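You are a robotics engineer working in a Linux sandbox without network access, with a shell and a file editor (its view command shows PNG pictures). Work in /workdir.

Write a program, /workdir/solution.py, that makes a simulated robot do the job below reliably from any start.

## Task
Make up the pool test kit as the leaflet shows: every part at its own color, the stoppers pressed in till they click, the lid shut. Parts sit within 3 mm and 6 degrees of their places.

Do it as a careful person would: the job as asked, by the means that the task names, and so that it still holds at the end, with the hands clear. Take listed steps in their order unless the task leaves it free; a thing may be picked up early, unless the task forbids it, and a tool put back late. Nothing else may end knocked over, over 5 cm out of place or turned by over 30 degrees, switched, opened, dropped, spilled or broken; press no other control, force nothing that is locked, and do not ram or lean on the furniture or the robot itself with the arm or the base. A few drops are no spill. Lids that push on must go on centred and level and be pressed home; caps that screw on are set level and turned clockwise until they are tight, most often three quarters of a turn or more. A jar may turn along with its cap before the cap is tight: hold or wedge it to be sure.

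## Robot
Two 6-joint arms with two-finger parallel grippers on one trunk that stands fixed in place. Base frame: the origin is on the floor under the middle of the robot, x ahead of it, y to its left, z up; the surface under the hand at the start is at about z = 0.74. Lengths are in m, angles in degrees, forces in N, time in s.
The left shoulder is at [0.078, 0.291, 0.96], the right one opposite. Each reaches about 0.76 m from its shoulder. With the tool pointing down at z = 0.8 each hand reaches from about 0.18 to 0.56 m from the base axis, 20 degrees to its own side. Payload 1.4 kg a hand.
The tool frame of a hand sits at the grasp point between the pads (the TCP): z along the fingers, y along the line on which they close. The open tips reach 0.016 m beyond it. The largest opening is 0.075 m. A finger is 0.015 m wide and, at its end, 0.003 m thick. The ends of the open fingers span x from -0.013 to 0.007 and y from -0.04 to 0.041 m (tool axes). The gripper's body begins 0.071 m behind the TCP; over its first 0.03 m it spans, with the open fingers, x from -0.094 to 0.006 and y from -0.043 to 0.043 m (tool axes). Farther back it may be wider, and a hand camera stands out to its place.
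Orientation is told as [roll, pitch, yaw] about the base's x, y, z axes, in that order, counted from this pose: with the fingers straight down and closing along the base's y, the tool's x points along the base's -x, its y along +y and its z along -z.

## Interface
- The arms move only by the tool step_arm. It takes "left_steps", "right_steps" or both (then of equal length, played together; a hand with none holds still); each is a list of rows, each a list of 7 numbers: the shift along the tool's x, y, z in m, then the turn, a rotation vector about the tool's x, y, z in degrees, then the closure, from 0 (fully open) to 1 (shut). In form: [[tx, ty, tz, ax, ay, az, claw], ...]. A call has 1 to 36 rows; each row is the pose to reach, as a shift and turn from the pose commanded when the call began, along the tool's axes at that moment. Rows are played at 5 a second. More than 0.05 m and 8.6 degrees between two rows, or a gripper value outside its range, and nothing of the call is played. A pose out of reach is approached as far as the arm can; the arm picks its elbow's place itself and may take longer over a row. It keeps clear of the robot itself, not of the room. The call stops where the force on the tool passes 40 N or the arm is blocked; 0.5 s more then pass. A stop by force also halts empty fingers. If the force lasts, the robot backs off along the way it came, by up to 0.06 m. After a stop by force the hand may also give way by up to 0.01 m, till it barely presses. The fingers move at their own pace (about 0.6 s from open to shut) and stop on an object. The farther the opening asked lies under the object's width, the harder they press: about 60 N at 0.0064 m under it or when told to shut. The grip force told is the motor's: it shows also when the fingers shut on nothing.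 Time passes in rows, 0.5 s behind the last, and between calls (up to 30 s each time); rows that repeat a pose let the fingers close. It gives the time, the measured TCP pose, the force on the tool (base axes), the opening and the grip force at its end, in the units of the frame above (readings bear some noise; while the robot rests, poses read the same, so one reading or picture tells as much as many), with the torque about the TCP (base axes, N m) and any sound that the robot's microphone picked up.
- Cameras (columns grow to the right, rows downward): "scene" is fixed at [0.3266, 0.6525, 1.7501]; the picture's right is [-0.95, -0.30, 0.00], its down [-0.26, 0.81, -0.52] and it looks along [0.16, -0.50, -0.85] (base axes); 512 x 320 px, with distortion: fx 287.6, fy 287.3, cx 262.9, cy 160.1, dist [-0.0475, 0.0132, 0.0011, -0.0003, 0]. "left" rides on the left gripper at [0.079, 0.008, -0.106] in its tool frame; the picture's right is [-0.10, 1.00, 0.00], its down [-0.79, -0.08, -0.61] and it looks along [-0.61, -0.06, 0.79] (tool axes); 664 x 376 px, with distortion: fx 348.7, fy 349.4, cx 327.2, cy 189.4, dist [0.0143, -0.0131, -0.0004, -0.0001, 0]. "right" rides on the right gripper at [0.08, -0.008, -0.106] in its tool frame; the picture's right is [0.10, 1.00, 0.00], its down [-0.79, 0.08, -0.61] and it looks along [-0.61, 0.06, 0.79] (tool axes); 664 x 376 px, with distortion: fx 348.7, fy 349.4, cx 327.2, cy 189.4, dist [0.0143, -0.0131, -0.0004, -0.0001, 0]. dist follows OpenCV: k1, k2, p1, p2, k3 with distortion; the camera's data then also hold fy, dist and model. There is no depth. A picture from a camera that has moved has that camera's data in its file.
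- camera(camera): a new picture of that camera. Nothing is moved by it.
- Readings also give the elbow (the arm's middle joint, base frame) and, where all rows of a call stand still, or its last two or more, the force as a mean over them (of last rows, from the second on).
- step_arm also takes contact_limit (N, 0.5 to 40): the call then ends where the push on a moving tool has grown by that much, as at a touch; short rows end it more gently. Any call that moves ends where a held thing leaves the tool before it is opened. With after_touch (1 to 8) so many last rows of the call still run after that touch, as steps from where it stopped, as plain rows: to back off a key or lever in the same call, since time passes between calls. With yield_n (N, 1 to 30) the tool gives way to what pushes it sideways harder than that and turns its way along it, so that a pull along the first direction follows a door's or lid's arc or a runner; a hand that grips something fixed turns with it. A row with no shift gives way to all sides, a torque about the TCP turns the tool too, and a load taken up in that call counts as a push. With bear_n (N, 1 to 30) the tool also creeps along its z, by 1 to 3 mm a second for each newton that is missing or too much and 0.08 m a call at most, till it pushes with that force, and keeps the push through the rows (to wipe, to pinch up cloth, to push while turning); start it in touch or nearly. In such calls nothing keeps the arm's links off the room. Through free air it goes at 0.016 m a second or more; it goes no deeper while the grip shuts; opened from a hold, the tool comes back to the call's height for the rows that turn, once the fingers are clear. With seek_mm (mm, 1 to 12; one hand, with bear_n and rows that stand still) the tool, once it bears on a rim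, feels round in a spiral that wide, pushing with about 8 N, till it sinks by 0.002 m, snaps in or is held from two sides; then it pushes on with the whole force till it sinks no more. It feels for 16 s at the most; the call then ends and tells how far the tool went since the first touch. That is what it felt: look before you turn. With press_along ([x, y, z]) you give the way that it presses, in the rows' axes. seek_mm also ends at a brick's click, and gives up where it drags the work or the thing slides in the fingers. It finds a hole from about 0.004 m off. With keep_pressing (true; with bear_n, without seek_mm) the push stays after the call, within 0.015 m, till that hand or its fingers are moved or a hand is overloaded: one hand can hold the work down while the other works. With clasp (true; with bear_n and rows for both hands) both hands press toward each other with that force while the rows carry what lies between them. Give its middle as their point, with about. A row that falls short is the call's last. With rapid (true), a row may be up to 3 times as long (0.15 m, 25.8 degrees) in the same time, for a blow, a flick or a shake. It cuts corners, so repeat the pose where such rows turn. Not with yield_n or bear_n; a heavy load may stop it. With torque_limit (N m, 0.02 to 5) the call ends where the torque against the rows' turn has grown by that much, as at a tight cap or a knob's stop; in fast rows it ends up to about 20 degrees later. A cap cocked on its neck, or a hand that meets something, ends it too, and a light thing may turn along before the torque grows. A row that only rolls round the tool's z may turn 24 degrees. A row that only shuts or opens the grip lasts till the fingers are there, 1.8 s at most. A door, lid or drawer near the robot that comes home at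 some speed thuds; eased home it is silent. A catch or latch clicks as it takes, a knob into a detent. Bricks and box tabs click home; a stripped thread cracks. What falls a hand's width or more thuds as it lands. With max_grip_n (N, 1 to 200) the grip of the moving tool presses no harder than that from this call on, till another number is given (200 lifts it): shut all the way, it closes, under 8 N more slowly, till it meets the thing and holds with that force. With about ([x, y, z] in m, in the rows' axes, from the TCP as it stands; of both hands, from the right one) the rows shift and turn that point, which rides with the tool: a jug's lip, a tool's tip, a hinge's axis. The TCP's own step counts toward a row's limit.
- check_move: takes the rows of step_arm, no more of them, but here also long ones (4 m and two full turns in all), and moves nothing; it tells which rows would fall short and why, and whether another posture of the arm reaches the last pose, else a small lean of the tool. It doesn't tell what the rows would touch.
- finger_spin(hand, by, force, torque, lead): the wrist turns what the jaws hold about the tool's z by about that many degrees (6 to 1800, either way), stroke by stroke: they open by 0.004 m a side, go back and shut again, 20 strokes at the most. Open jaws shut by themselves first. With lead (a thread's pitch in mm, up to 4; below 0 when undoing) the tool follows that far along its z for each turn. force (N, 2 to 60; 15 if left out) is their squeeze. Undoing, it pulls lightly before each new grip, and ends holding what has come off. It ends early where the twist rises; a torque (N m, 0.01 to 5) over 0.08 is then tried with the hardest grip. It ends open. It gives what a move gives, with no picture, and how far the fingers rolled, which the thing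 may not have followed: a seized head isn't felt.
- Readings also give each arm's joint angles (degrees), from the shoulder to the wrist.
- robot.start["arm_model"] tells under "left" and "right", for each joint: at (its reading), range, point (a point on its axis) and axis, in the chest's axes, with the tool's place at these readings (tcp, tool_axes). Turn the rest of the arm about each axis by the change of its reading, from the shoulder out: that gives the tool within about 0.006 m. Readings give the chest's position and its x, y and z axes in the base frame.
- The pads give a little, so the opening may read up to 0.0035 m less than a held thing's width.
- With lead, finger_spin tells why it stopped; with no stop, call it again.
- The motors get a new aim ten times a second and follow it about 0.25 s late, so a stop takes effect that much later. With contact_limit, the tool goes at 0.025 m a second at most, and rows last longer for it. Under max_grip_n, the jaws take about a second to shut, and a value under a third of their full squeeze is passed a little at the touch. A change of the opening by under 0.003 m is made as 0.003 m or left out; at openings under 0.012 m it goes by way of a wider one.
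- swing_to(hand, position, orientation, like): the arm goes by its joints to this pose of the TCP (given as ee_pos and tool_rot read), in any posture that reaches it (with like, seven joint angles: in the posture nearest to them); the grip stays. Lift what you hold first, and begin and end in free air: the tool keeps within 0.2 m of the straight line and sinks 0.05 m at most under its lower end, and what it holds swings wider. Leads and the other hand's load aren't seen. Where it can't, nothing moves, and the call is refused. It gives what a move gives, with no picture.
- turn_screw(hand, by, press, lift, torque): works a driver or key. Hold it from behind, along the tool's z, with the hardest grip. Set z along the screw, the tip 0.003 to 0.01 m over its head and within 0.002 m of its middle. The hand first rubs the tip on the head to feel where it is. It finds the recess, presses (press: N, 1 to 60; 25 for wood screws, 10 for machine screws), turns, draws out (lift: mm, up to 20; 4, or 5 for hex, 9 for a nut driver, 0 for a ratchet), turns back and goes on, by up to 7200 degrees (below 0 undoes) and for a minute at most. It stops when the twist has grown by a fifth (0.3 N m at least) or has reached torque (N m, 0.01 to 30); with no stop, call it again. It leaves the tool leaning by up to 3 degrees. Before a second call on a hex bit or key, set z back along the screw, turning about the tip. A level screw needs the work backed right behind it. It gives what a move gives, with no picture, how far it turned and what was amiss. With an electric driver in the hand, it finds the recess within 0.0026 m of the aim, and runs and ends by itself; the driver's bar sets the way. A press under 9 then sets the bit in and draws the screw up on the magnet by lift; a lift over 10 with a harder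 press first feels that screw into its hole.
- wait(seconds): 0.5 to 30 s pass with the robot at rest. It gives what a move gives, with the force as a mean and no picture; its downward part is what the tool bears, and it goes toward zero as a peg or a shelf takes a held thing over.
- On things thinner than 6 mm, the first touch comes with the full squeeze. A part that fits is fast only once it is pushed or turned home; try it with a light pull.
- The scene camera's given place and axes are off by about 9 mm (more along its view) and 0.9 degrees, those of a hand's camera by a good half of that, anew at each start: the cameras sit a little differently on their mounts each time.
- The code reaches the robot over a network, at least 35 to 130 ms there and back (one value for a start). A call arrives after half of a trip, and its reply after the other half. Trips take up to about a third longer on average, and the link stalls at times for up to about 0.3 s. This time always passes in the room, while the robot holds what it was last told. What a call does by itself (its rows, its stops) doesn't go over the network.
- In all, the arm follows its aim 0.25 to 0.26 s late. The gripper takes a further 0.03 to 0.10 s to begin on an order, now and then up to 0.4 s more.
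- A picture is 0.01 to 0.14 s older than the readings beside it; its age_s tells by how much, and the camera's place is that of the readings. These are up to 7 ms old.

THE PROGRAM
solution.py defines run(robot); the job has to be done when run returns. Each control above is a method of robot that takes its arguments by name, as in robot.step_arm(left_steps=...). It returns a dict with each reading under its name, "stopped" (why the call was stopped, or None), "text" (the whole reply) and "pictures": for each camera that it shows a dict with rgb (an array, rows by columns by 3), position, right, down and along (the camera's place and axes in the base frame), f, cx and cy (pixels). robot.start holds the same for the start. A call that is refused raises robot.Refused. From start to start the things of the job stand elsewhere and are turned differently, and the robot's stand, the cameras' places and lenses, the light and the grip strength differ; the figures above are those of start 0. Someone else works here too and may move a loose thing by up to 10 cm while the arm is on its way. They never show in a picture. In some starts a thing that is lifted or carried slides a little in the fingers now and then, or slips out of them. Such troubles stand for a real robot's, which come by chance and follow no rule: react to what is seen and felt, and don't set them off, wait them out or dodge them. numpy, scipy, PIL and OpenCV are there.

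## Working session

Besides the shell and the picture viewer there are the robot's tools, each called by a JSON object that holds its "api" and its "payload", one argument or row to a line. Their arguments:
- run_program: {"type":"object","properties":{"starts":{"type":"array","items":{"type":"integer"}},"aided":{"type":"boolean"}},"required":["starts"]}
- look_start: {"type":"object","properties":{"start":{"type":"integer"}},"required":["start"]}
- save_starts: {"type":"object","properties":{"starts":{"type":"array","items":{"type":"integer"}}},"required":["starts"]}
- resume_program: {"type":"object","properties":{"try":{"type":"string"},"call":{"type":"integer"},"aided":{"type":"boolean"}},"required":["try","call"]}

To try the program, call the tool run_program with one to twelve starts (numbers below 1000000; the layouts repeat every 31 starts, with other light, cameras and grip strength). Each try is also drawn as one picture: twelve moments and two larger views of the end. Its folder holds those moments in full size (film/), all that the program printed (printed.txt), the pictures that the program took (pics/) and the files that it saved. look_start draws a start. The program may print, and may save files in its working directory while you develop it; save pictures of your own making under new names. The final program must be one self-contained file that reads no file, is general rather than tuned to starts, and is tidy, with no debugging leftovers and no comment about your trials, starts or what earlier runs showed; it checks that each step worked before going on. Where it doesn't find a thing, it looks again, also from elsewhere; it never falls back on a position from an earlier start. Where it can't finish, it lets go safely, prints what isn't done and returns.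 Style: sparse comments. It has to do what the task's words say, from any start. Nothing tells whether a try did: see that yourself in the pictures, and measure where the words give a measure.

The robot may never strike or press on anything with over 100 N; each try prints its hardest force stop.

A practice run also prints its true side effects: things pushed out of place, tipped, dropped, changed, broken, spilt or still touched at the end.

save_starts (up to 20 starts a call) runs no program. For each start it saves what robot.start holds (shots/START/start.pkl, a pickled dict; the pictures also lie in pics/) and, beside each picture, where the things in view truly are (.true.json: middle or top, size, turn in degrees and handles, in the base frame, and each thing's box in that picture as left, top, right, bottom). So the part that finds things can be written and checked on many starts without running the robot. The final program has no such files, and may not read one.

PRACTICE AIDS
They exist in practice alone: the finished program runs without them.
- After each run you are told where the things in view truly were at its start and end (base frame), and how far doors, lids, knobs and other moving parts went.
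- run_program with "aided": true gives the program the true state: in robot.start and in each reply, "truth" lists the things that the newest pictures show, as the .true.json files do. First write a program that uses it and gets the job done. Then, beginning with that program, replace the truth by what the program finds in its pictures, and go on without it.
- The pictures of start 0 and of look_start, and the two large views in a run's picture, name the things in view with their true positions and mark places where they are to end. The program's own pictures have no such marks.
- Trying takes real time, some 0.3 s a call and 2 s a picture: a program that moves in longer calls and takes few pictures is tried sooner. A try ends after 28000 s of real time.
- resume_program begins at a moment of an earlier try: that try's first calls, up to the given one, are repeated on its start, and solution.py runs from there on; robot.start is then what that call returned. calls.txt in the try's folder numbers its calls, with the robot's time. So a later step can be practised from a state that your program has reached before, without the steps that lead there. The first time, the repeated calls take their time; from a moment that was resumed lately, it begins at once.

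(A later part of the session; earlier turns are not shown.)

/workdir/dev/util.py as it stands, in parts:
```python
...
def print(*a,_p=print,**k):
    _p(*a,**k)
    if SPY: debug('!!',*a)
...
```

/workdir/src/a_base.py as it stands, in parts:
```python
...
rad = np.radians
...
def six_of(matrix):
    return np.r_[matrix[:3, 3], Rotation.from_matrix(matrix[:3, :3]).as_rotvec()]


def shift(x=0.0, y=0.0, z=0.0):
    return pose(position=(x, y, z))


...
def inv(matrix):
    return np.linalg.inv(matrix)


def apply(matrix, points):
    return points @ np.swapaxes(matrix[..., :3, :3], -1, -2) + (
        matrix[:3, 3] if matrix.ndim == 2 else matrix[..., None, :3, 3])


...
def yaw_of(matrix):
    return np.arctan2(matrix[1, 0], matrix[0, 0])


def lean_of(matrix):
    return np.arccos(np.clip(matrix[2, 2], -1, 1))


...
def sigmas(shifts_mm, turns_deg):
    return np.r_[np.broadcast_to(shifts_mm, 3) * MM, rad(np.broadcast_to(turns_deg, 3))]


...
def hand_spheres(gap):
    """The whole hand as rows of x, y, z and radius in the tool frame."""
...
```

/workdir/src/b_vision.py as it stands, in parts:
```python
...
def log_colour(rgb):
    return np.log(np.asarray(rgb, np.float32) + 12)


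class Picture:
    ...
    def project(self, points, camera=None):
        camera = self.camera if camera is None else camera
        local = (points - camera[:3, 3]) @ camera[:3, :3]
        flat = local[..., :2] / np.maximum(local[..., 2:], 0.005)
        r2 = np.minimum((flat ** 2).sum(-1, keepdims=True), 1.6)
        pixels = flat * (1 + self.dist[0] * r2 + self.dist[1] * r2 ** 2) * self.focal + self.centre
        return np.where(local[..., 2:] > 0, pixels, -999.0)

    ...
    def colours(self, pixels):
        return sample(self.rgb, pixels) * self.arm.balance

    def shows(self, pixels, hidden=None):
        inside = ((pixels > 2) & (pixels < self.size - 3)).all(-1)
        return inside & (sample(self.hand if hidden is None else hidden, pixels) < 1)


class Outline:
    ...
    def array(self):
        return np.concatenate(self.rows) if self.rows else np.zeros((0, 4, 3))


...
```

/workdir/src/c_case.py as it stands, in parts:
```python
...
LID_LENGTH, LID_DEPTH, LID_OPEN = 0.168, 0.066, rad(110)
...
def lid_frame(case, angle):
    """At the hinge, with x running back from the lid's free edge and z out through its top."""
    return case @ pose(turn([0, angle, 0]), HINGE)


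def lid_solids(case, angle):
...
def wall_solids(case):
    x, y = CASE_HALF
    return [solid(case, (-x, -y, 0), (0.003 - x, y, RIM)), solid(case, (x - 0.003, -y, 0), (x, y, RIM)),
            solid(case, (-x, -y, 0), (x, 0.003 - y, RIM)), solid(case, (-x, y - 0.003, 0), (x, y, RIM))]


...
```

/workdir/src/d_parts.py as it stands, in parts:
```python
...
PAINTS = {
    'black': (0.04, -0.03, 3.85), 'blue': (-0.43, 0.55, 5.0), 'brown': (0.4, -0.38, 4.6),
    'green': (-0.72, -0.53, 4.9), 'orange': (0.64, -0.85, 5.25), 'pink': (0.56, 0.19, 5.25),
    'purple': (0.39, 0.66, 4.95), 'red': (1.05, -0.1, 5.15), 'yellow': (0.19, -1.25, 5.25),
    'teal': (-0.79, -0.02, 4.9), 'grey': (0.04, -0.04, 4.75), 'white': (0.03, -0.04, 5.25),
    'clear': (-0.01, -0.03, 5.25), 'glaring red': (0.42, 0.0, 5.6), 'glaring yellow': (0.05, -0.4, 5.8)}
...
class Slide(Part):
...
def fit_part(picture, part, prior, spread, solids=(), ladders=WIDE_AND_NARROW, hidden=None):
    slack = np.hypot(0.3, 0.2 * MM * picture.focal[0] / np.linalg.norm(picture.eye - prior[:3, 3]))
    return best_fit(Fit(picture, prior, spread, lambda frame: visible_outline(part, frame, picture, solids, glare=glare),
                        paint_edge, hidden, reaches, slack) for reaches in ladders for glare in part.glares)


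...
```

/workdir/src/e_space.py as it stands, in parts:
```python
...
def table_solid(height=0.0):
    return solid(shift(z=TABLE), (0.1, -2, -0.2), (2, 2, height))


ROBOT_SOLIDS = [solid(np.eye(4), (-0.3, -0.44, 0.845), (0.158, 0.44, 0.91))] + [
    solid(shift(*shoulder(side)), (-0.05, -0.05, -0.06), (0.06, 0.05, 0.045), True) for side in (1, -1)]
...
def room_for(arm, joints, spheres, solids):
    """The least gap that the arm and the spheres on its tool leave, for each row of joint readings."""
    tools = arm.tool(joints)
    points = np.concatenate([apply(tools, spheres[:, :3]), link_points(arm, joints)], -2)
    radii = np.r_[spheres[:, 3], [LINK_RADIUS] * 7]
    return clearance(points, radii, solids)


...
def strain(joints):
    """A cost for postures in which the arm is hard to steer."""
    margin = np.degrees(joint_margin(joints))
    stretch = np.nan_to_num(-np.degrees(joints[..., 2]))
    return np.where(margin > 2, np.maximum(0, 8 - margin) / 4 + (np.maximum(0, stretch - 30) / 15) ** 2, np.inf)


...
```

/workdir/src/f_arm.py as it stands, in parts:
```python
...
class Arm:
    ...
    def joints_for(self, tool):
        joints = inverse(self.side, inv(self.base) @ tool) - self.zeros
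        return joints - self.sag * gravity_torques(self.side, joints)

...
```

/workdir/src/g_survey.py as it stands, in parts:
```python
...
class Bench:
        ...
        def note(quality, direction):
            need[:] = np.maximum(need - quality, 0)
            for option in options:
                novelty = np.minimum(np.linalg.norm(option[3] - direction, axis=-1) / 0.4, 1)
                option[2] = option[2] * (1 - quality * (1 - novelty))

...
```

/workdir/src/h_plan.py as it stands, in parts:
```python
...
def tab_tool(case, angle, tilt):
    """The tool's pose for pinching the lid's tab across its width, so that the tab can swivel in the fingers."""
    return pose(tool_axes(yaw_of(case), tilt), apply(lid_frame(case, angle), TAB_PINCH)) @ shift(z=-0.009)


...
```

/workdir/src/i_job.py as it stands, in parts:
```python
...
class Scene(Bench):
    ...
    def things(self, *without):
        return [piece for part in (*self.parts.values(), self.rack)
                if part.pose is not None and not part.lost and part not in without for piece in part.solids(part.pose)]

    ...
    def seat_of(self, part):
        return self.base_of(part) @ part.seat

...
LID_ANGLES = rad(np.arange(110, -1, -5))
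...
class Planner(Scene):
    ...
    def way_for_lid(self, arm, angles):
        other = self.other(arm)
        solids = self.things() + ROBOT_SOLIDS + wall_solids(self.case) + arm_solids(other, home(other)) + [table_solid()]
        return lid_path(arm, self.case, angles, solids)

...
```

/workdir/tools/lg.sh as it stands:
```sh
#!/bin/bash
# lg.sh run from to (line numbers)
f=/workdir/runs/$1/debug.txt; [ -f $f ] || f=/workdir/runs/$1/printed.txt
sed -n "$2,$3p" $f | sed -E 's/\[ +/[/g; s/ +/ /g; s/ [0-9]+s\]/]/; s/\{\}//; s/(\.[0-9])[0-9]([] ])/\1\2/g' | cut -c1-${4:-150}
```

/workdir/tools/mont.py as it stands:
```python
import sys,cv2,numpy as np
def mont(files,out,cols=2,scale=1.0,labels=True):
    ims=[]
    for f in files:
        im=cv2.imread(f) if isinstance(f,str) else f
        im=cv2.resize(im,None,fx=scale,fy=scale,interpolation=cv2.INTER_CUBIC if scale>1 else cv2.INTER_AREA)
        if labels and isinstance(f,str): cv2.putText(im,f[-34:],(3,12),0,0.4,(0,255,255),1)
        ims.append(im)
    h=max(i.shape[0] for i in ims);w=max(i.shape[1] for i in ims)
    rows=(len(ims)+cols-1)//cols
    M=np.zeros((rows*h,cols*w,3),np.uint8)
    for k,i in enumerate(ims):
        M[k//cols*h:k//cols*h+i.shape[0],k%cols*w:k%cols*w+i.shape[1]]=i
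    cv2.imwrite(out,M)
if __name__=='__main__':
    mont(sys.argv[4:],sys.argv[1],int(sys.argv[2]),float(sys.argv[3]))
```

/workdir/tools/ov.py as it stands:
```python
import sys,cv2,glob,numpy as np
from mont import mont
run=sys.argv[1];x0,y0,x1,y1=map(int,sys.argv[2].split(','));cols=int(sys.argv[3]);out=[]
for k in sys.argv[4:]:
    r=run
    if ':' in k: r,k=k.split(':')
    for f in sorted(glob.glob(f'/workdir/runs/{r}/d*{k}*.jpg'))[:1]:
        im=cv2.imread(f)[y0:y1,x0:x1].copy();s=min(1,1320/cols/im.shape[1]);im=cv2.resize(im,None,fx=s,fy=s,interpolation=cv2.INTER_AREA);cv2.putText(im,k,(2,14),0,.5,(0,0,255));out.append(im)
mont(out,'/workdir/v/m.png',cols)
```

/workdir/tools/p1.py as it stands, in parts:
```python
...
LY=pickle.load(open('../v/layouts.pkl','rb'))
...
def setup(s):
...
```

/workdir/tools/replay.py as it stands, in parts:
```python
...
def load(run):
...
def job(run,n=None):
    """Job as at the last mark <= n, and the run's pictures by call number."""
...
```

{"api": "run_program", "payload": {
  "starts": [1,2,4],
  "aided": true
}}

```text
start 1: the program ran to its end; ended at 1089 s after 623 calls; force stops 0; side effects: none; picture: runs/026_start1/film.png
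truly, at the start (base frame, m): green reagent bottle middle [0.351, 0.207, 0.782], turned 4.0 degrees; red reagent bottle middle [0.316, 0.131, 0.782], turned -160.0 degrees; purple reagent bottle middle [0.304, -0.241, 0.782], turned 86.0 degrees; yellow reagent bottle middle [0.27, 0.199, 0.782], turned -19.0 degrees; black reagent bottle middle [0.575, 0.287, 0.782], turned -152.0 degrees; blue reagent bottle middle [0.312, 0.323, 0.782], turned 87.0 degrees; pink reagent bottle middle [0.548, 0.16, 0.782], turned 88.0 degrees; orange reagent bottle middle [0.398, 0.153, 0.782], turned -54.0 degrees; large brown reagent bottle middle [0.27, -0.377, 0.788], turned 132.0 degrees; large white reagent bottle middle [0.364, -0.257, 0.788], turned 100.0 degrees; twin comparator block middle [0.633, -0.363, 0.78], turned -76.0 degrees; red color slide middle [0.553, -0.4, 0.79], turned -99.0 degrees; yellow color slide middle [0.561, -0.351, 0.79], turned -99.0 degrees; sample tube middle [0.447, -0.362, 0.778], turned -26.0 degrees; stirrer middle [0.547, -0.45, 0.792], turned -99.0 degrees; red stopper middle [0.354, -0.347, 0.751], turned -166.0 degrees
truly, at the end (base frame, m): green reagent bottle middle [0.462, -0.005, 0.786], turned -40.0 degrees; red reagent bottle middle [0.511, 0.046, 0.786], turned -165.0 degrees; purple reagent bottle middle [0.471, -0.097, 0.786], turned 81.0 degrees; yellow reagent bottle middle [0.524, -0.091, 0.786], turned -53.0 degrees; black reagent bottle middle [0.52, -0.045, 0.786], turned -177.0 degrees; blue reagent bottle middle [0.468, -0.051, 0.786], turned 3.0 degrees; pink reagent bottle middle [0.458, 0.041, 0.786], turned 53.0 degrees; orange reagent bottle middle [0.515, 0.001, 0.786], turned -58.0 degrees; large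 brown reagent bottle middle [0.526, -0.138, 0.792], turned -113.0 degrees; large white reagent bottle middle [0.53, -0.187, 0.792], turned -156.0 degrees; twin comparator block middle [0.415, -0.081, 0.784], turned -85.0 degrees; red color slide middle [0.413, -0.067, 0.796], turned -86.0 degrees; yellow color slide middle [0.416, -0.095, 0.796], turned -85.0 degrees; sample tube middle [0.474, -0.141, 0.782], turned 17.0 degrees; stirrer middle [0.476, -0.193, 0.79], turned -56.0 degrees; red stopper middle [0.411, -0.041, 0.827], turned -52.0 degrees
truly, parts that move: test kit lid turns from 0 (shut) to 110 (open) degrees: 110 at the start, 110 to 110 on the way, 110 at the end
Stopped: the right arm was stopped: out of reach. Not done: the lid.

start 2: the program ran to its end; ended at 1297 s after 725 calls; force stops 0; side effects: none; picture: runs/026_start2/film.png
truly, at the start (base frame, m): green reagent bottle middle [0.469, 0.387, 0.782], turned 90.0 degrees; red reagent bottle middle [0.315, 0.079, 0.782], turned -32.0 degrees; purple reagent bottle middle [0.51, 0.266, 0.782], turned 38.0 degrees; yellow reagent bottle middle [0.312, 0.33, 0.782], turned 14.0 degrees; black reagent bottle middle [0.277, 0.241, 0.782], turned 136.0 degrees; blue reagent bottle middle [0.43, 0.297, 0.782], turned 158.0 degrees; pink reagent bottle middle [0.42, 0.433, 0.782], turned 64.0 degrees; orange reagent bottle middle [0.345, 0.49, 0.782], turned -31.0 degrees; large brown reagent bottle middle [0.574, -0.364, 0.788], turned 78.0 degrees; large white reagent bottle middle [0.54, -0.261, 0.788], turned 29.0 degrees; twin comparator block middle [0.425, -0.22, 0.78], turned 78.0 degrees; red color slide middle [0.609, -0.093, 0.79], turned -110.0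 degrees; yellow color slide middle [0.625, -0.046, 0.79], turned -110.0 degrees; sample tube middle [0.344, -0.281, 0.778], turned -63.0 degrees; stirrer middle [0.594, -0.14, 0.792], turned -110.0 degrees; red stopper middle [0.407, -0.327, 0.751], turned 132.0 degrees
truly, at the end (base frame, m): red reagent bottle middle [0.537, 0.193, 0.786], turned -48.0 degrees; large brown reagent bottle middle [0.511, 0.012, 0.792], turned 151.0 degrees; large white reagent bottle middle [0.502, -0.038, 0.792], turned 63.0 degrees; sample tube middle [0.459, 0.019, 0.782], turned -43.0 degrees; stirrer middle [0.452, -0.031, 0.79], turned -100.0 degrees; teal stopper middle [0.459, 0.019, 0.823], turned -75.0 degrees; sand shield middle [0.42, -0.47, 0.754], turned -90.0 degrees; slotted lateral middle [0.313, -0.6, 0.761], turned 90.0 degrees; slotted lateral middle [0.361, -0.6, 0.761], turned 90.0 degrees; slotted lateral middle [0.409, -0.6, 0.761], turned 90.0 degrees; lateral board middle [0.385, -0.6, 0.746], turned -90.0 degrees; slotted lateral middle [0.457, -0.6, 0.761], turned 90.0 degrees; test kit lid middle [0.467, 0.085, 0.831], turned to -0.0 degrees (shut 0.0, open 110.0); lock ring middle [0.54, -0.48, 0.748], turned -90.0 degrees
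truly, parts that move: test kit lid turns from 0 (shut) to 110 (open) degrees: 110 at the start, -0 to 110 on the way, -0 at the end
stirrer: it sits askew.
red stopper: it was not between the fingers.
Stopped: the left arm was stopped: out of reach. Not done: the lid.

start 4: the program ran to its end; ended at 1184 s after 694 calls; force stops 0; side effects: none; picture: runs/026_start4/film.png
truly, at the start (base frame, m): green reagent bottle middle [0.412, 0.363, 0.782], turned 176.0 degrees; red reagent bottle middle [0.39, 0.31, 0.782], turned 109.0 degrees; purple reagent bottle middle [0.353, 0.028, 0.782], turned -84.0 degrees; yellow reagent bottle middle [0.508, 0.423, 0.782], turned -10.0 degrees; black reagent bottle middle [0.362, 0.127, 0.782], turned 27.0 degrees; blue reagent bottle middle [0.475, 0.317, 0.782], turned -88.0 degrees; pink reagent bottle middle [0.67, 0.219, 0.782], turned -178.0 degrees; orange reagent bottle middle [0.335, 0.245, 0.782], turned 121.0 degrees; large brown reagent bottle middle [0.452, -0.325, 0.788], turned -9.0 degrees; large white reagent bottle middle [0.704, -0.267, 0.788], turned 61.0 degrees; twin comparator block middle [0.447, -0.222, 0.78], turned -21.0 degrees; red color slide middle [0.58, -0.251, 0.79], turned -69.0 degrees; yellow color slide middle [0.562, -0.205, 0.79], turned -69.0 degrees; sample tube middle [0.332, -0.044, 0.778], turned -54.0 degrees; stirrer middle [0.599, -0.297, 0.792], turned -69.0 degrees; red stopper middle [0.347, -0.26, 0.751], turned 73.0 degrees
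truly, at the end (base frame, m): green reagent bottle middle [0.519, 0.099, 0.786], turned 122.0 degrees; red reagent bottle middle [0.575, 0.141, 0.786], turned 49.0 degrees; purple reagent bottle middle [0.513, 0.009, 0.786], turned -99.0 degrees; yellow reagent bottle middle [0.565, 0.003, 0.786], turned -51.0 degrees; black reagent bottle middle [0.568, 0.049, 0.786], turned 25.0 degrees; blue reagent bottle middle [0.516, 0.053, 0.786], turned -131.0 degrees; pink reagent bottle middle [0.522, 0.145, 0.786], turned 128.0 degrees; orange reagent bottle middle [0.571, 0.095, 0.786], turned 115.0 degrees; large brown reagent bottle middle [0.559, -0.041, 0.792], turned 66.0 degrees; large white reagent bottle middle [0.555, -0.093, 0.792], turned 116.0 degrees; twin comparator block middle [0.459, 0.032, 0.784], turned -94.0 degrees; red color slide middle [0.46, 0.046, 0.796], turned -94.0 degrees; yellow color slide middle [0.457, 0.018, 0.796], turned -94.0 degrees; sample tube middle [0.507, -0.037, 0.782], turned -72.0 degrees; stirrer middle [0.5, -0.088, 0.79], turned -47.0 degrees; red stopper middle [0.462, 0.072, 0.827], turned 148.0 degrees
truly, parts that move: test kit lid turns from 0 (shut) to 110 (open) degrees: 110 at the start, 110 to 110 on the way, 110 at the end
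brown: it was not where it had been.
yellow stopper: the right arm was stopped: out of reach.
The kit is made up and its lid is shut.
```

```bash
cd /workdir; for s in 1 2 4; do echo == $s; n=$(wc -l < runs/026_start$s/debug.txt); tools/lg.sh 026_start$s $((n-16)) $n 220; done; tail -12 runs/026_start1/calls.txt | cut -c1-250
```

```text
== 1
[592] dab (0, 1.5) [-1.0 0.1 -3.4] [-0.7 -1.7 4.5]
[593] dab (0, -1.5) [0.0 -0.3 -3.5] [1.3 0.4 5.8]
[594] dab (-2.5, 1.7) [-1.1 -0.0 -3.5] [1.8 0.3 4.5]
[595] dab (2.5, -1.7) [0.5 -1.3 -3.4] [1.8 1. 5.5]
[596] dab (2.5, 1.7) [-1.0 -0.9 -3.7] [1.5 1. 4.4]
[597] down [-1.2 0.1 -2.5] [1.4 2. 6.8]
[598] press 0.0 [-0.5 -0.5 -2.1] [-1.1 -0.9 10.1] 
[599] press 0.028 [-0.9 -0.8 -1.6] [-0.3 -0.9 13.3] 
[600] press 0.036 [-0.9 -0.5 -0.4] [-0.1 -1.7 16.9] snap
[603] survey 3 0.0 0.0
[614] case left 0.903 56 [0.1 1.0 -0.8 -0.7 1.0 1.5]
[614] case right 1.0 73 [-0.6 1.4 -0.8 -3.6 -0.1 -0.3]
[614] case right 1.0 24 [-0.4 2.8 0.5 -1.8 -0.5 -0.0]
[614] done 0.786 [(34, np.int64(49)), (39, np.int64(48)), (45, np.int64(52))] [0.4 -0.1 -3.7 4.2 9.7 0.1] true [0.441, -0.191, 0.7] tilt 0 z [0.744, 0.836]
[617] tab 0.0 22
[619] led 0.0 [0.8 -1.4 1.0] [0.5 1.6 0.5] 
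[622] !! Stopped: the right arm was stopped: out of reach. Not done: the lid.
== 2
[694] host 0.7 103 [-0.3 -0.1 0.0 0.3 -3.0 3.4]
[694] rel [-0.8 -3.4 13.3 -1.2 5.3 -2.7 ]
[695] dab (0, 0) [-0.0 1.0 -4.4] [-0.3 -0.3 3.1]
[696] down [-1.2 -1.1 -1.8] [-0.1 0.2 5. ]
[697] press 0.0 [-1.2 -1.5 -1.5] [-0.1 -0.7 8.7] 
[698] press 0.028 [-1.2 -1.8 -1.2] [-1.2 -2.5 9.3] 
[699] press 0.036 [-1.8 -2.5 -1.1] [-1.4 -4.9 12.3] 
[700] press 0.044 [-2.4 -3.1 -0.8] [-0.2 -3.1 14.7] 
[701] press 0.052 [-3.2 -2.6 -0.2 ] [-3.7 -5.1 15.8] snap
[704] survey 3 0.0 0.0
[715] case left 0.292 7 [0.9 -0.7 0.4 -0.0 0.6 0.7]
[715] case right 0.974 74 [-1.2 2.2 1.1 0. -1.7 3.3]
[715] case right 0.854 41 [-1. 1.0 -0.8 -3.1 1.9 4.3]
[715] done 0.628 [(40, np.int64(54)), (43, np.int64(54)), (17, np.int64(51))] [0.6 0.8 -1.2 -8.6 0.5 -0.0] true [0.441, -0.042, 0.7] tilt 0 z [0.744, 0.836]
[719] tab 0.0 22
[721] led 0.0 [5.7 -4.2 6.5] [-1.5 0.4 0.3] 
[724] !! Stopped: the left arm was stopped: out of reach. Not done: the lid.
== 4
[653] rel [-0.6 -0.1 3.1 4.0 32.6 6.3]
[654] dab (0, 0) [0.6 0.6 -4.9] [3.6 1.9 8.7]
[655] down [-0.1 -1.2 -1.7] [-0.4 0. 8.7]
[656] press 0.0 [-0.3 -1.1 -0.8] [2.7 2.2 11.9] 
[657] press 0.028 [-0.1 -1.3 -0.1] [-1. -2.1 13. ] 
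[658] press 0.036 [-0.0 -1.5 0.1] [-1.2 -1.1 15.3] 
[659] press 0.044 [0.2 -1.5 1.7] [0. -0.5 18.1] snap
[662] survey 3 0.0 0.0
[673] case left 1.0 31 [-1.8 0.5 -2.9 2.3 -0.9 -0.8]
[673] case left 0.917 11 [-1.1 2.1 -1.8 0.8 0.2 -0.4]
[673] case right 0.966 57 [0.1 3.9 0.9 0.3 -0.1 0.8]
[673] done 0.736 [(41, np.int64(50)), (33, np.int64(54)), (32, np.int64(39))] [-0.0 0.5 -1.2 9.9 29.4 -0.0] true [0.491, -0.091, 0.7] tilt 0 z [0.744, 0.836]
[677] tab 0.0 23
[679] led 0.0 [4.3 -0.3 6.1 ] [-0.4 -2.4 1.2] {'heard': 'thud'}
[683] released thud
[684] survey 3 0.0 0.0
[693] !! The kit is made up and its lid is shut.
612 1061.9 s step_arm
613 1063.2 s wait
614 1063.3 s camera
615 1067.4 s step_arm
616 1069.2 s step_arm
617 1071.8 s step_arm
618 1079.6 s step_arm
619 1081.6 s step_arm
620 1082.6 s step_arm
621 1083.7 s step_arm
622 1084.9 s step_arm
623 1088.5 s step_arm
```

```bash
cd /workdir; cat > tools/call.py <<'E'
import sys,pickle,numpy as np
np.set_printoptions(precision=1,suppress=True,linewidth=200)
L=pickle.load(open(f'/workdir/runs/{sys.argv[1]}/log.pkl','rb'));lo,hi=int(sys.argv[2]),int(sys.argv[3])
for n,k,kw,r in L['moves']:
    if lo<=n<=hi:
        h='left' if 'left_steps' in kw else 'right'
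        rows=kw.get(h+'_steps')
        print(n,k,h,len(rows) if rows else '',(np.array(rows[-1])*[1e3,1e3,1e3,1,1,1,1]) if rows else '',{a:b for a,b in kw.items() if 'steps' not in a},'->',np.array(r[h+'_ee_pos'])*1e3,r[h+'_tool_rot'],'q',r[h+'_joint angles'],'gap',r[h+'_finger_gap'],'F',r[h+'_contact_force'])
        e={a:b for a,b in r.items() if not a.startswith(('left_','right_','chest')) and 'allow' not in a and a!='time_s' and b is not None}
        if e: print('      ',str(e)[:400])
E
python3 tools/call.py 026_start1 618 623; python3 tools/call.py 026_start2 720 725;  python3 tools/call.py 026_start4 678 683; grep -n "out of reach" runs/026_start4/debug.txt
```

```text
618 step_arm right 36 [235.1  31.4 -98.9   0.4   0.6   0.    1. ] {} -> [351.1 -73.8 862.1] [-5.4, -43.9, 9.2] q [47.9, 9.1, 0.0, 130.4, 6.7, 120.4, 31.5] gap 0.05 F [0.6, 1.0, 0.7]
619 step_arm right 7 [ 43.    4.8  23.8   1.9 -14.9  -0.4   1. ] {} -> [336.5 -72.9 813. ] [-9.3, -58.2, 12.3] q [55.5, 18.3, 0.0, 146.2, -28.4, 133.8, 30.0] gap 0.05 F [0.5, 1.6, 0.5]
620 step_arm right 2 [-0.8  2.4 -0.1 -0.8  0.3  0.6  1. ] {} -> [336.5 -72.7 812.7] [-9.1, -58.3, 12.3] q [55.5, 18.4, 0.0, 146.3, -28.9, 133.7, 29.9] gap 0.05 F [0.7, 0.7, 0.6]
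621 step_arm right 2 [ 0.  -0.   0.  -0.   0.  -0.   0.1] {} -> [336.8 -73.1 812.6] [-9.2, -58.2, 12.3] q [55.4, 18.4, 0.0, 146.3, -28.8, 133.6, 29.8] gap 0.0659 F [0.2, 0.9, 0.3]
       {'heard': 'thud'}
622 step_arm right 4 [  0.9  -0.7 -20.8   0.    0.   -0.    0.1] {} -> [325.5 -73.7 819.8] [-9.0, -58.2, 12.3] q [57.2, 15.5, 0.0, 147.5, -25.8, 134.7, 31.6] gap 0.0659 F [1.1, 0.5, -1.5]
       {'right hand out of reach, approached as far as the arm can': "row 3 (row 3: the arm would meet the robot's body; short by 0.006 m and 0.0 degrees)"}
623 step_arm right 14 [-102.5 -332.5 -170.1    9.4   49.2   21.7    0.1] {} -> [ 257.5 -396.9 1021.9] [-0.8, -9.5, -18.3] q [-25.0, -9.7, 0.0, 102.9, 77.2, 89.6, -6.7] gap 0.0659 F [0.0, 0.3, -0.4]
720 step_arm left 36 [ 233.3    3.1 -100.9   -0.     0.3   -0.1    1. ] {} -> [348.3  70.8 863. ] [-0.9, -43.9, 2.6] q [48.4, 9.2, 0.0, 129.5, 9.3, 122.0, 41.2] gap 0.0499 F [0.5, -2.8, 0.9]
721 step_arm left 7 [ 45.6  -0.4  23.3   0.3 -14.9  -0.    1. ] {} -> [334.4  70.9 809.8] [0.0, -58.6, 1.1] q [56.1, 19.0, 0.0, 145.4, -26.0, 135.8, 39.0] gap 0.0499 F [-1.5, 0.4, 0.3]
722 step_arm left 2 [ 6.5  3.6 -1.3 -0.3  2.1  1.   1. ] {} -> [334.3  70.9 809.5] [-0.3, -58.2, 1.5] q [56.0, 19.0, 0.0, 145.2, -25.5, 135.5, 39.4] gap 0.0499 F [1.0, -0.5, -0.9]
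723 step_arm left 2 [ 0.   0.   0.  -0.   0.  -0.   0.1] {} -> [334.3  71.  809.6] [-0.1, -58.3, 1.3] q [56.0, 19.0, 0.0, 145.2, -25.5, 135.7, 39.3] gap 0.066 F [-0.4, 0.8, -1.2]
       {'heard': 'thud'}
724 step_arm left 4 [ -0.2   1.1 -21.5  -0.2   0.2  -0.1   0.1] {} -> [325.4  70.6 817.3] [-0.1, -58.3, 1.1] q [57.6, 16.3, 0.0, 145.8, -22.2, 136.5, 40.8] gap 0.066 F [1.5, -1.3, -1.1]
       {'left hand out of reach, approached as far as the arm can': "row 3 (row 3: the arm would meet the robot's body; short by 0.009 m and 0.0 degrees)"}
725 step_arm left 14 [-148.3  318.  -156.   -14.4   47.6  -19.     0.1] {} -> [ 260.9  388.6 1022.7] [1.1, -9.9, 24.3] q [-23.1, -10.1, 0.0, 103.1, 77.1, 91.4, 1.3] gap 0.066 F [0.6, -1.1, -0.6]
678 step_arm left 36 [ 185.5    6.5 -170.6   -0.6   19.6    0.2    1. ] {} -> [398.3  28.7 863.3] [-0.5, -43.4, 1.5] q [46.7, 21.5, 0.0, 113.0, 12.9, 120.4, 39.0] gap 0.0499 F [-1.3, 0.5, 1.5]
679 step_arm left 9 [ 55.    0.6  32.9   0.4 -20.   -0.    1. ] {} -> [382.1  28.  796.6] [-1.5, -62.7, 2.2] q [54.5, 32.1, 0.0, 133.3, -33.4, 136.7, 34.0] gap 0.0499 F [-0.4, -2.4, 1.2]
       {'heard': 'thud'}
680 step_arm left 3 [ 2.7 -0.6  4.3 -0.1 -0.2 -0.4  1. ] {} -> [382.9  27.6 796.4] [-1.2, -63.7, 2.3] q [54.8, 32.8, 0.0, 133.3, -34.9, 137.9, 33.7] gap 0.0499 F [-5.0, 2.5, 3.0]
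681 step_arm left 2 [ 1.8 -0.6 -4.6  0.4  0.6  0.5  1. ] {} -> [382.6  27.3 796.6] [-1.2, -63.7, 2.3] q [54.9, 32.8, 0.0, 133.4, -34.8, 137.9, 33.7] gap 0.0499 F [-0.4, 1.2, -0.1]
682 step_arm left 2 [ 0.   0.   0.  -0.   0.   0.   0.1] {} -> [382.6  27.3 796.6] [-1.2, -63.7, 2.3] q [54.9, 32.8, 0.0, 133.4, -34.8, 137.9, 33.7] gap 0.066 F [-0.2, 1.6, -0.5]
683 step_arm left 4 [  0.2   1.1 -21.7  -0.1  -0.    0.1   0.1] {} -> [364.7  27.4 804.6] [-1.2, -63.6, 2.1] q [57.4, 29.4, 0.0, 135.5, -31.7, 139.5, 36.2] gap 0.066 F [1.3, -0.6, 0.0]
390:[602 167s] !! yellow stopper: the right arm was stopped: out of reach.
```

```bash
cd /workdir; cat tools/p1.py; cat tools/layouts.py; tools/lg.sh 026_start4 380 394 200; python3 tools/call.py 026_start4 598 603
```

```text
from replay import *
S.debug=lambda*a:None
LY=pickle.load(open('../v/layouts.pkl','rb'))
st=pickle.load(open('../shots/0/start.pkl','rb'))
def setup(s):
    case,T=LY[s];j=Job(types.SimpleNamespace(start=st));j.case=case
    for a in j.arms: a.joints=home(a)
    j.note(j.rack,T['red slide'])
    for n,p in j.parts.items():
        if n in T and p not in j.rack.members: j.note(p,T[n])
    for p in j.parts.values():
        if p.pose is None: p.pose=case;p.skip=True
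    j.mark_work_area();return j
def simulate(j,p):
    o='';tot=0
    for hop in range(5):
        G=j.grips[p];opt=j.pick_reaches(p,G)
        try: k,put,seat=j.first_hop(p,G,costs_of(opt))
        except Stuck: return o+f'NONE({costs_of(opt).min():.1f})',99
        g=G[k%len(G)];c=opt[k].cost+g.cost+put.cost;tot+=c+4*(hop>0)
        o+=f"[{'lr'[k//len(G)]} {opt[k].cost:.1f}+{g.cost:.1f}+{put.cost:.1f} t{np.degrees(np.arctan2(g.tool[2,0]*-1,-g.tool[2,2])):.0f} w{g.width*1e3:.0f}{' LID'*opt[k].lid_lowered}{' SKEW'*bool(opt[k].opening>.07)}{f' drop{put.drop*1e3:.0f}'*(put.drop>.007)}]"
        j.rack.members.pop(p,None)
        if seat: return o,tot
        p.pose=put.tool@inv(g.tool)
    return o,99
if __name__=='__main__':
  for s in map(int,sys.argv[1:] or LY):
    j=setup(s);t=time.time();o=f'{s}: '
    for n,p in j.parts.items():
        if not hasattr(p,'skip'):
            d,tot=simulate(j,p)
            if tot>5: o+=f'{n} {d}; '
        j.rack.members.pop(p,None);p.placed=True;j.note(p,j.seat_of(p))
    o+='lid '+str([110-5*(len(j.way_for_lid(a,LID_ANGLES)[0])-1) for a in j.arms])
    print(o,round(time.time()-t),'s',flush=True)
import json,glob,pickle,numpy as np
SHORT={'twin comparator block':'block','stirrer':'stirrer','sample tube':'tube'}
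def short(n):
    if n in SHORT: return SHORT[n]
    n=n.replace(' reagent bottle','').replace('large ','').replace(' color slide',' slide')
    return n
def layout(s):
    d={}
    for f in glob.glob(f'/workdir/shots/{s}/pics/*.true.json'):
        for t in json.load(open(f))['things']: d[short(t['name'])]=t
    return d
if __name__=='__main__':
    names=set()
    for s in range(20): names|=set(layout(s))
    print(sorted(names))
    for s in range(20):
        d=layout(s);o=f'{s:2d} n={len(d)} '
        for k in d:
            if 'case' in k or k in('block','red slide','white','brown','tube'):
                c=d[k]['centre'];r=np.hypot(c[0]-.06,c[1]+.3);b=np.degrees(np.arctan2(c[1]+.3,c[0]-.06))
                if k in('block','red slide'): o+=f"{k[:5]}({c[0]:.2f},{c[1]:.2f}) r{r:.2f} rel{(d[k]['yaw']-b+180)%360-180:.0f}; "
                else: o+=f"{k[:9]} r{r:.2f}; "
        print(o)
[594] rel [-0.5 1.4 26.3 -2.3 11.9 -0.1]
[597] held 0.568 21 -0.216 [2.3 -0.1 0.4 0.7 -19.0 -0.2] 
[597] case right 0.962 51 [1.9 -1.1 -0.0 -0.8 1. -2.3]
[599] case left 0.444 32 [1.9 0.5 -1.7 -2.5 -3.4 0.3 ]
[599] side 0.759 22 0.138 [-0.8 1.1 -1.4 -2.7 -13.9 -0.0]
[599] held 0.568 21 -0.216 [2.7 -0.1 0.9 0.2 -20.0 -0.1 ] 
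[599] host 0.925 99 [-0.2 0.0 -0.0 -0.1 0.2 0.9]
[599] rel [0.5 -0.1 13.0 -3.6 -8.1 -1.6]
[600] dab (0, 0) [-0.1 0.9 -4.9 ] [1.6 1.3 3.8]
[601] down [-0.6 -0.4 -1.5] [2.8 2.5 5.8]
[602] !! yellow stopper: the right arm was stopped: out of reach.
[606] held 0.676 25 -0.255 [2.8 0. 0.9 0.3 -25.5 -0.0] 
[606] plan 0.642 entry 0.0 own 0.0 station 0 1
[608] missed [1.0 1.9 17.7] [36.3 41.7 -22.6 56.4 7.6 -21.1] 
[610] watcher 0.858 1.0 [-0.1 0.1 0.0]
598 wait right   {'seconds': 0.7} -> [435.7 -18.4 863.3] [0.6, -17.6, 88.4] q [35.9, 44.1, 0.0, 69.2, 56.3, 75.8, -51.2] gap 0.0223 F [0.3, 1.1, -0.5]
600 step_arm right 7 [ 4.5  0.4 15.3  0.2  0.8 -0.   1. ] {} -> [435.3 -17.8 851.9] [0.5, -17.3, 88.7] q [36.1, 44.8, 0.0, 70.6, 54.4, 76.0, -51.5] gap 0.0223 F [1.6, 1.3, 3.8]
601 step_arm right 3 [ 2.4 -1.   2.9 -0.  -0.1  0.5  1. ] {} -> [436.3 -18.5 851.8] [0.5, -17.4, 88.3] q [36.0, 44.8, 0.0, 70.6, 54.2, 76.0, -51.2] gap 0.0223 F [2.8, 2.5, 5.8]
602 step_arm right 3 [ 1.1 -0.1  9.5  0.2 -0.3 -0.4  1. ] {} -> [436.2 -18.  851.4] [0.5, -17.4, 88.3] q [36.0, 44.8, 0.0, 70.6, 54.1, 76.0, -51.1] gap 0.0223 F [0.7, 1.0, 7.8]
       {'right hand out of reach, approached as far as the arm can': 'row 2 (row 2: the arm would meet the other arm; short by 0.004 m and 0.0 degrees)'}
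603 wait right   {'seconds': 1} -> [436.3 -18.1 851.5] [0.5, -17.4, 88.3] q [36.0, 44.8, 0.0, 70.7, 54.1, 76.0, -51.1] gap 0.0223 F [2.6, 2.4, 7.4]
```

```bash
cd /workdir/tools; cat > /tmp/l1.py <<'E'
from p1 import *
for s in LY:
    j=setup(s)
    for n,p in j.parts.items(): j.rack.members.pop(p,None);p.placed=True;j.note(p,j.seat_of(p))
    w=[j.way_for_lid(a,LID_ANGLES) for a in j.arms]
    print(s,np.round(j.case[:2,3],3),round(np.degrees(yaw_of(j.case))),[110-5*(len(x[0])-1) for x in w],[round(np.degrees(lean_of(-x[0][-1]))) for x in w if x[0]])
E
PYTHONPATH=. python3 /tmp/l1.py; rm -f ../v/m.png; ls ../runs/026_start4/*lid*; python3 ov.py 026_start4 0,0,1328,752 2 $(ls ../runs/026_start4/*lid* | sed -E 's/.*d([0-9]+_lid).jpg/\1/') 
```

```text
../runs/026_start4/d0693_lid.jpgTraceback (most recent call last):
  File "/tmp/l1.py", line 1, in <module>
    from p1 import *
  File "/workdir/tools/p1.py", line 1, in <module>
    from replay import *
  File "/workdir/tools/replay.py", line 3, in <module>
    import solution as S
  File "/workdir/solution.py", line 12, in <module>
    import cv2
ModuleNotFoundError: No module named 'cv2'
```

```bash
cd /workdir/tools; echo $PYTHONPATH; cp /tmp/l1.py l1.py; python3 l1.py
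```

```text
0 [0.49 0.12] -1 [0, 115] [65]
1 [ 0.44 -0.07] 0 [5, 5] [60, 60]
2 [0.44 0.07] 0 [5, 5] [60, 60]
3 [0.33 0.03] 3 [30, 30] [35, 35]
4 [0.5  0.03] 0 [0, 0] [65, 65]
5 [ 0.44 -0.02] -1 [5, 5] [60, 60]
6 [0.48 0.04] 2 [0, 0] [65, 65]
7 [ 0.38 -0.03] -2 [30, 30] [35, 35]
8 [ 0.49 -0.08] 0 [0, 0] [65, 65]
9 [ 0.33 -0.03] -1 [30, 30] [35, 35]
10 [ 0.44 -0.02] 1 [5, 5] [60, 60]
13 [ 0.35 -0.02] -2 [30, 30] [35, 35]
14 [0.48 0.03] 0 [0, 0] [65, 65]
15 [ 0.52 -0.04] -8 [0, 0] [65, 65]
16 [ 0.44 -0.01] -2 [5, 5] [60, 60]
17 [ 0.43 -0.08] -1 [5, 5] [60, 60]
18 [0.4  0.12] -1 [30, 30] [40, 40]
19 [0.48 0.07] -1 [0, 0] [65, 65]
```

```bash
cd /workdir/tools; cat > l1.py <<'E'
from p1 import *
for s in (4,7,3):
    j=setup(s)
    for n,p in j.parts.items(): j.rack.members.pop(p,None);p.placed=True;j.note(p,j.seat_of(p))
    a=j.arms[0];tilts=rad(np.arange(10,86,5))
    for ang in (0,15,25):
        T=tab_tool(j.case,rad(ang),tilts);q=a.joints_for(T);print(s,ang,'strain',strain(q).round(1))
        for name,sol in (('things',j.things()),('robot',ROBOT_SOLIDS),('lid',lid_solids(j.case,rad(ang))[:-1]),('walls',wall_solids(j.case)+[table_solid()])):
            print('    ',name,(room_for(a,np.nan_to_num(q),hand_spheres(.066),sol)*1e3).round().astype(int))
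E
python3 l1.py
```

```text
4 0 strain [ 0.  0.  0.  0.  0.  0.  0.  0.  0.  0.  0.  0.  0.  0.  0. inf]
     things [-3  2  6 11 14 17 19 19 19 19 19 19 19 20 20 20]
     robot [30 30 30 30 30 30 30 30 30 30 30 30 30 15  7 -1]
     lid [-10  -9  -8 -10  -6  -1   2   2   2   2   2   2   2   3   3   3]
     walls [  6   6   6   7   7   7   8   8   8   8   8   8  -4 -17 -29 -40]
4 15 strain [0.  0.  0.  0.  0.  0.  0.  0.  0.  0.  0.  0.  0.  0.  0.  0.3]
     things [12 12 13 13 13 13 13 13 13 13 14 14 14 15 15 15]
     robot [30 30 30 30 30 30 30 30 30 30 30 30 30 30 21  8]
     lid [-10  -6  -1   2   2   2   2   2   2   2   3   3   3   4   3   3]
     walls [30 30 30 30 30 30 30 30 30 30 30 30 30 29 17  6]
4 25 strain [0. 0. 0. 0. 0. 0. 0. 0. 0. 0. 0. 0. 0. 0. 0. 0.]
     things [25 26 26 25 25 25 25 24 24 24 24 25 25 25 25 26]
     robot [30 30 30 30 30 30 30 30 30 30 30 30 30 30 30 26]
     lid [-1  2  2  2  2  2  2  2  3  3  3  4  3  3  3  3]
     walls [30 30 30 30 30 30 30 30 30 30 30 30 30 30 30 30]
7 0 strain [0. 0. 0. 0. 0. 0. 0. 0. 0. 0. 0. 0. 0. 0. 0. 0.]
     things [-3  2  6 11 14 17 19 19 19 19 19 19 19 20 20 20]
     robot [  4  -5 -13 -20 -26 -21  -8   0   4 -11 -25 -37 -49 -63 -58 -62]
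     lid [-10  -9  -8 -10  -6  -1   2   2   2   2   2   2   2   3   3   3]
     walls [  6   6   6   7   7   7   8   8   8   8   8   8  -4 -17 -29 -40]
7 15 strain [0. 0. 0. 0. 0. 0. 0. 0. 0. 0. 0. 0. 0. 0. 0. 0.]
     things [12 12 13 13 13 13 13 13 13 13 14 14 14 15 15 15]
     robot [ 29  16   3 -10 -18 -23 -27 -30 -29 -16  -7  -1  -4 -17 -31 -45]
     lid [-10  -6  -1   2   2   2   2   2   2   2   3   3   3   4   3   3]
     walls [30 30 30 30 30 30 30 30 30 30 30 30 30 29 17  6]
7 25 strain [0. 0. 0. 0. 0. 0. 0. 0. 0. 0. 0. 0. 0. 0. 0. 0.]
     things [25 26 26 25 25 25 25 24 24 24 24 25 25 25 25 26]
     robot [ 30  30  30  20   7  -6 -15 -17 -19 -20 -19 -17  -5   9  -2 -17]
     lid [-1  2  2  2  2  2  2  2  3  3  3  4  3  3  3  3]
     walls [30 30 30 30 30 30 30 30 30 30 30 30 30 30 30 30]
3 0 strain [0.  0.  0.  0.  0.  0.  0.  0.  0.  0.  0.  0.  0.  0.  0.2 1.4]
     things [-3  2  6 11 14 17 19 19 19 19 19 19 19 20 20 20]
     robot [-29 -39 -49 -45 -33 -28 -25 -24 -25 -34 -41 -50 -59 -63 -58 -55]
     lid [-10  -9  -8 -10  -6  -1   2   2   2   2   2   2   2   3   3   3]
     walls [  6   6   6   7   7   7   8   8   8   8   8   8  -3 -16 -23 -29]
3 15 strain [0.  0.  0.  0.  0.  0.  0.  0.  0.  0.  0.  0.  0.  0.  0.1 1.4]
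     things [12 12 13 13 13 13 13 13 13 13 14 14 14 15 15 15]
     robot [ 17   7  -3 -14 -26 -38 -51 -42 -38 -38 -37 -34 -33 -34 -38 -47]
     lid [-10  -6  -1   2   2   2   2   2   2   2   3   3   3   4   3   3]
     walls [30 30 30 30 30 30 30 30 30 30 30 30 30 29 17  6]
3 25 strain [0.  0.  0.  0.  0.  0.  0.  0.  0.  0.  0.  0.  0.  0.  0.  1.2]
     things [25 26 26 25 25 25 25 24 24 24 24 25 25 25 25 26]
     robot [ 30  30  25  14   3  -9 -22 -35 -48 -44 -36 -36 -34 -30 -28 -29]
     lid [-1  2  2  2  2  2  2  2  3  3  3  4  3  3  3  3]
     walls [30 30 30 30 30 30 30 30 30 30 30 30 30 30 30 30]
```

View /workdir/runs/026_start4/d0693_lid.jpg

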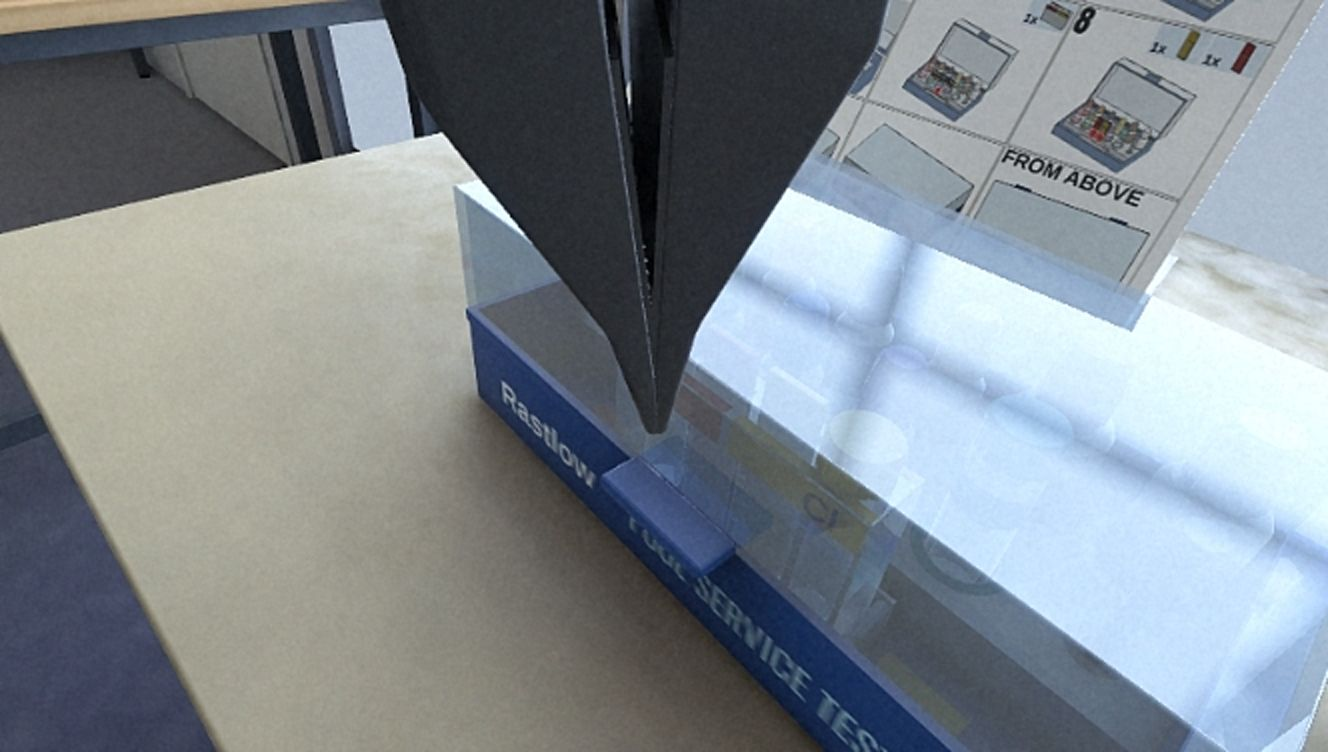

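```bash
cd /workdir/tools; cat > l2.py <<'E'
from replay import *
S.debug=lambda*a:None
for run in ('026_start4','026_start1','026_start2'):
    j,pics,L=job(run,0)
    tab=Slide('blue');tab.height,tab.half=.004,np.array([.0095,.025])
    for n,p in pics.items():
        if n>130 and n!=693: continue
        th=0 if n==693 else LID_OPEN
        F=lid_frame(j.case,th)@shift(-.1775,0,.007)
        px=p.project(apply(F,np.array([[x,y,.002] for x in(-.005,.005) for y in(-.02,0,.02)])))
        if not p.shows(px).all(): continue
        c=np.median(log_colour(p.colours(px)),0)
        PAINTS['tab']=(-.3,.5,4.8);tab.paint='tab'
        f=fit_part(p,tab,F,sigmas(4,1))
        print(run,n,'paint',np.array([c[0]-c[1],c[2]-c[1],c.max()]),round(f.share,2),f.hits,six_of(inv(F)@f.pose)*1e3,round(f.swell,1),apply(inv(F),p.eye))
E
python3 l2.py | head -40
```

```text
026_start4 19 paint [-0.38  0.46  4.71] 0.81 58 [  3.54   1.69   4.85 -10.74   1.16   3.93] -0.3 [-0.09  0.13 -0.3 ]
026_start4 25 paint [-0.09  0.21  4.93] 0.53 38 [ 0.83  3.08 -2.2   9.46  4.82  9.41] 0.4 [-0.03  0.22 -0.06]
026_start4 31 paint [-0.33  0.41  4.68] 0.94 68 [ 2.94  1.94  2.21 -1.    0.41 -4.58] -0.0 [ 0.09  0.09 -0.42]
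026_start4 44 paint [-0.25  0.4   4.56] 0.82 59 [ 3.48 -4.08 -2.74  0.86  1.78  1.14] 0.6 [ 0.  -0.2 -0.2]
026_start4 47 paint [-0.32  0.46  4.7 ] 0.98 41 [-0.29  0.49  3.45 12.1   0.07 -3.6 ] -0.2 [-0.08 -0.23 -0.13]
026_start4 85 paint [-0.21  0.37  4.73] 0.96 69 [ 2.98 -2.16  2.19 17.41  0.76  2.75] 0.3 [ 0.02 -0.3  -0.11]
026_start4 693 paint [ 0.14 -0.2   4.51] 0.17 12 [  1.18  -0.64   0.78   6.55  -0.15 -10.82] 0.0 [-0.09 -0.09  0.18]
026_start1 16 paint [-0.34  0.43  4.77] 0.63 44 [ 3.57 -0.29  4.55 -9.24  0.77 -0.27] -0.3 [-0.08  0.1  -0.26]
026_start1 22 paint [-0.05  0.16  5.01] 0.37 15 [-0.6   0.35  2.8   1.17  0.44  0.01] 0.0 [-0.05  0.26 -0.04]
026_start1 31 paint [-0.28  0.42  4.63] 0.92 66 [ 1.19  0.41  4.63 -1.35  0.06 -2.17] -0.5 [ 0.09  0.05 -0.37]
026_start1 35 paint [-0.29  0.43  4.76] 0.83 60 [3.79 0.49 0.33 8.39 0.91 2.33] 0.2 [ 0.04 -0.19 -0.2 ]
026_start1 47 paint [-0.16  0.3   4.87] 0.56 40 [-0.32 -0.65  2.3   0.82  1.14  0.56] -0.0 [-0.04 -0.2  -0.06]
026_start1 53 paint [-0.25  0.4   4.82] 0.86 62 [ 3.22  0.54  1.33 -5.49  0.83 -0.47] 0.1 [ 0.04  0.18 -0.39]
026_start1 72 paint [-0.29  0.41  4.68] 0.88 63 [ 1.47  0.67  3.3   0.58  0.19 -6.46] -0.4 [ 0.1   0.   -0.43]
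026_start1 75 paint [-0.18  0.36  4.76] 0.94 68 [-1.24 -0.16  0.37 -0.38  0.01 -6.05] -0.5 [ 0.17  0.62 -0.59]
026_start1 88 paint [-0.21  0.35  4.74] 0.9 55 [ 3.87  2.12  1.28 -0.65  2.19 -2.37] -0.4 [ 0.15 -0.24 -0.34]
026_start2 13 paint [-0.31  0.44  4.81] 0.85 61 [ 2.98 -1.82  1.56 -0.03  0.03 -3.84] -0.2 [ 0.08  0.07 -0.42]
026_start2 16 paint [-0.26  0.4   4.81] 0.83 60 [ 2.71 -0.52  1.96 -0.58  0.54  3.4 ] -0.2 [ 0.09 -0.08 -0.33]
026_start2 25 paint [-0.05  0.11  5.26] 0.22 16 [ 2.07 -0.15  2.44  1.27  0.14 -2.59] -0.2 [ 0.01  0.3  -0.11]
026_start2 31 paint [-0.36  0.49  4.64] 0.76 55 [ 4.18 -0.68  5.73  0.47 -2.67  3.45] -0.5 [-0.07  0.03 -0.16]
026_start2 35 paint [-0.24  0.34  5.  ] 0.83 60 [ 3.67  0.64 -2.24 31.76  3.9  -2.26] 0.5 [ 0.02 -0.2  -0.17]
026_start2 44 paint [-0.22  0.37  4.86] 0.81 58 [ 2.84 -6.22 -6.57 -2.38 -3.46  6.31] 1.2 [-0.01 -0.2  -0.17]
026_start2 47 paint [-0.25  0.39  4.98] 0.68 49 [  3.24   4.07   3.15 -21.11 -23.44   0.07] -1.0 [-0.1  -0.22 -0.11]
026_start2 63 paint [-0.1   0.24  5.18] 0.93 67 [ 5.09 -3.78 -0.54 -5.99  3.35 -1.42] -0.5 [ 0.14  0.42 -0.26]
026_start2 79 paint [-0.19  0.33  5.01] 0.85 61 [ 3.34 -2.16 -0.4  12.81  1.21 -0.35] 0.7 [ 0.01 -0.32 -0.2 ]
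026_start2 96 paint [-0.17  0.29  5.09] 0.81 57 [ 3.23  0.38  0.84  3.14  0.6  -0.19] 0.1 [ 0.06 -0.18 -0.25]
```

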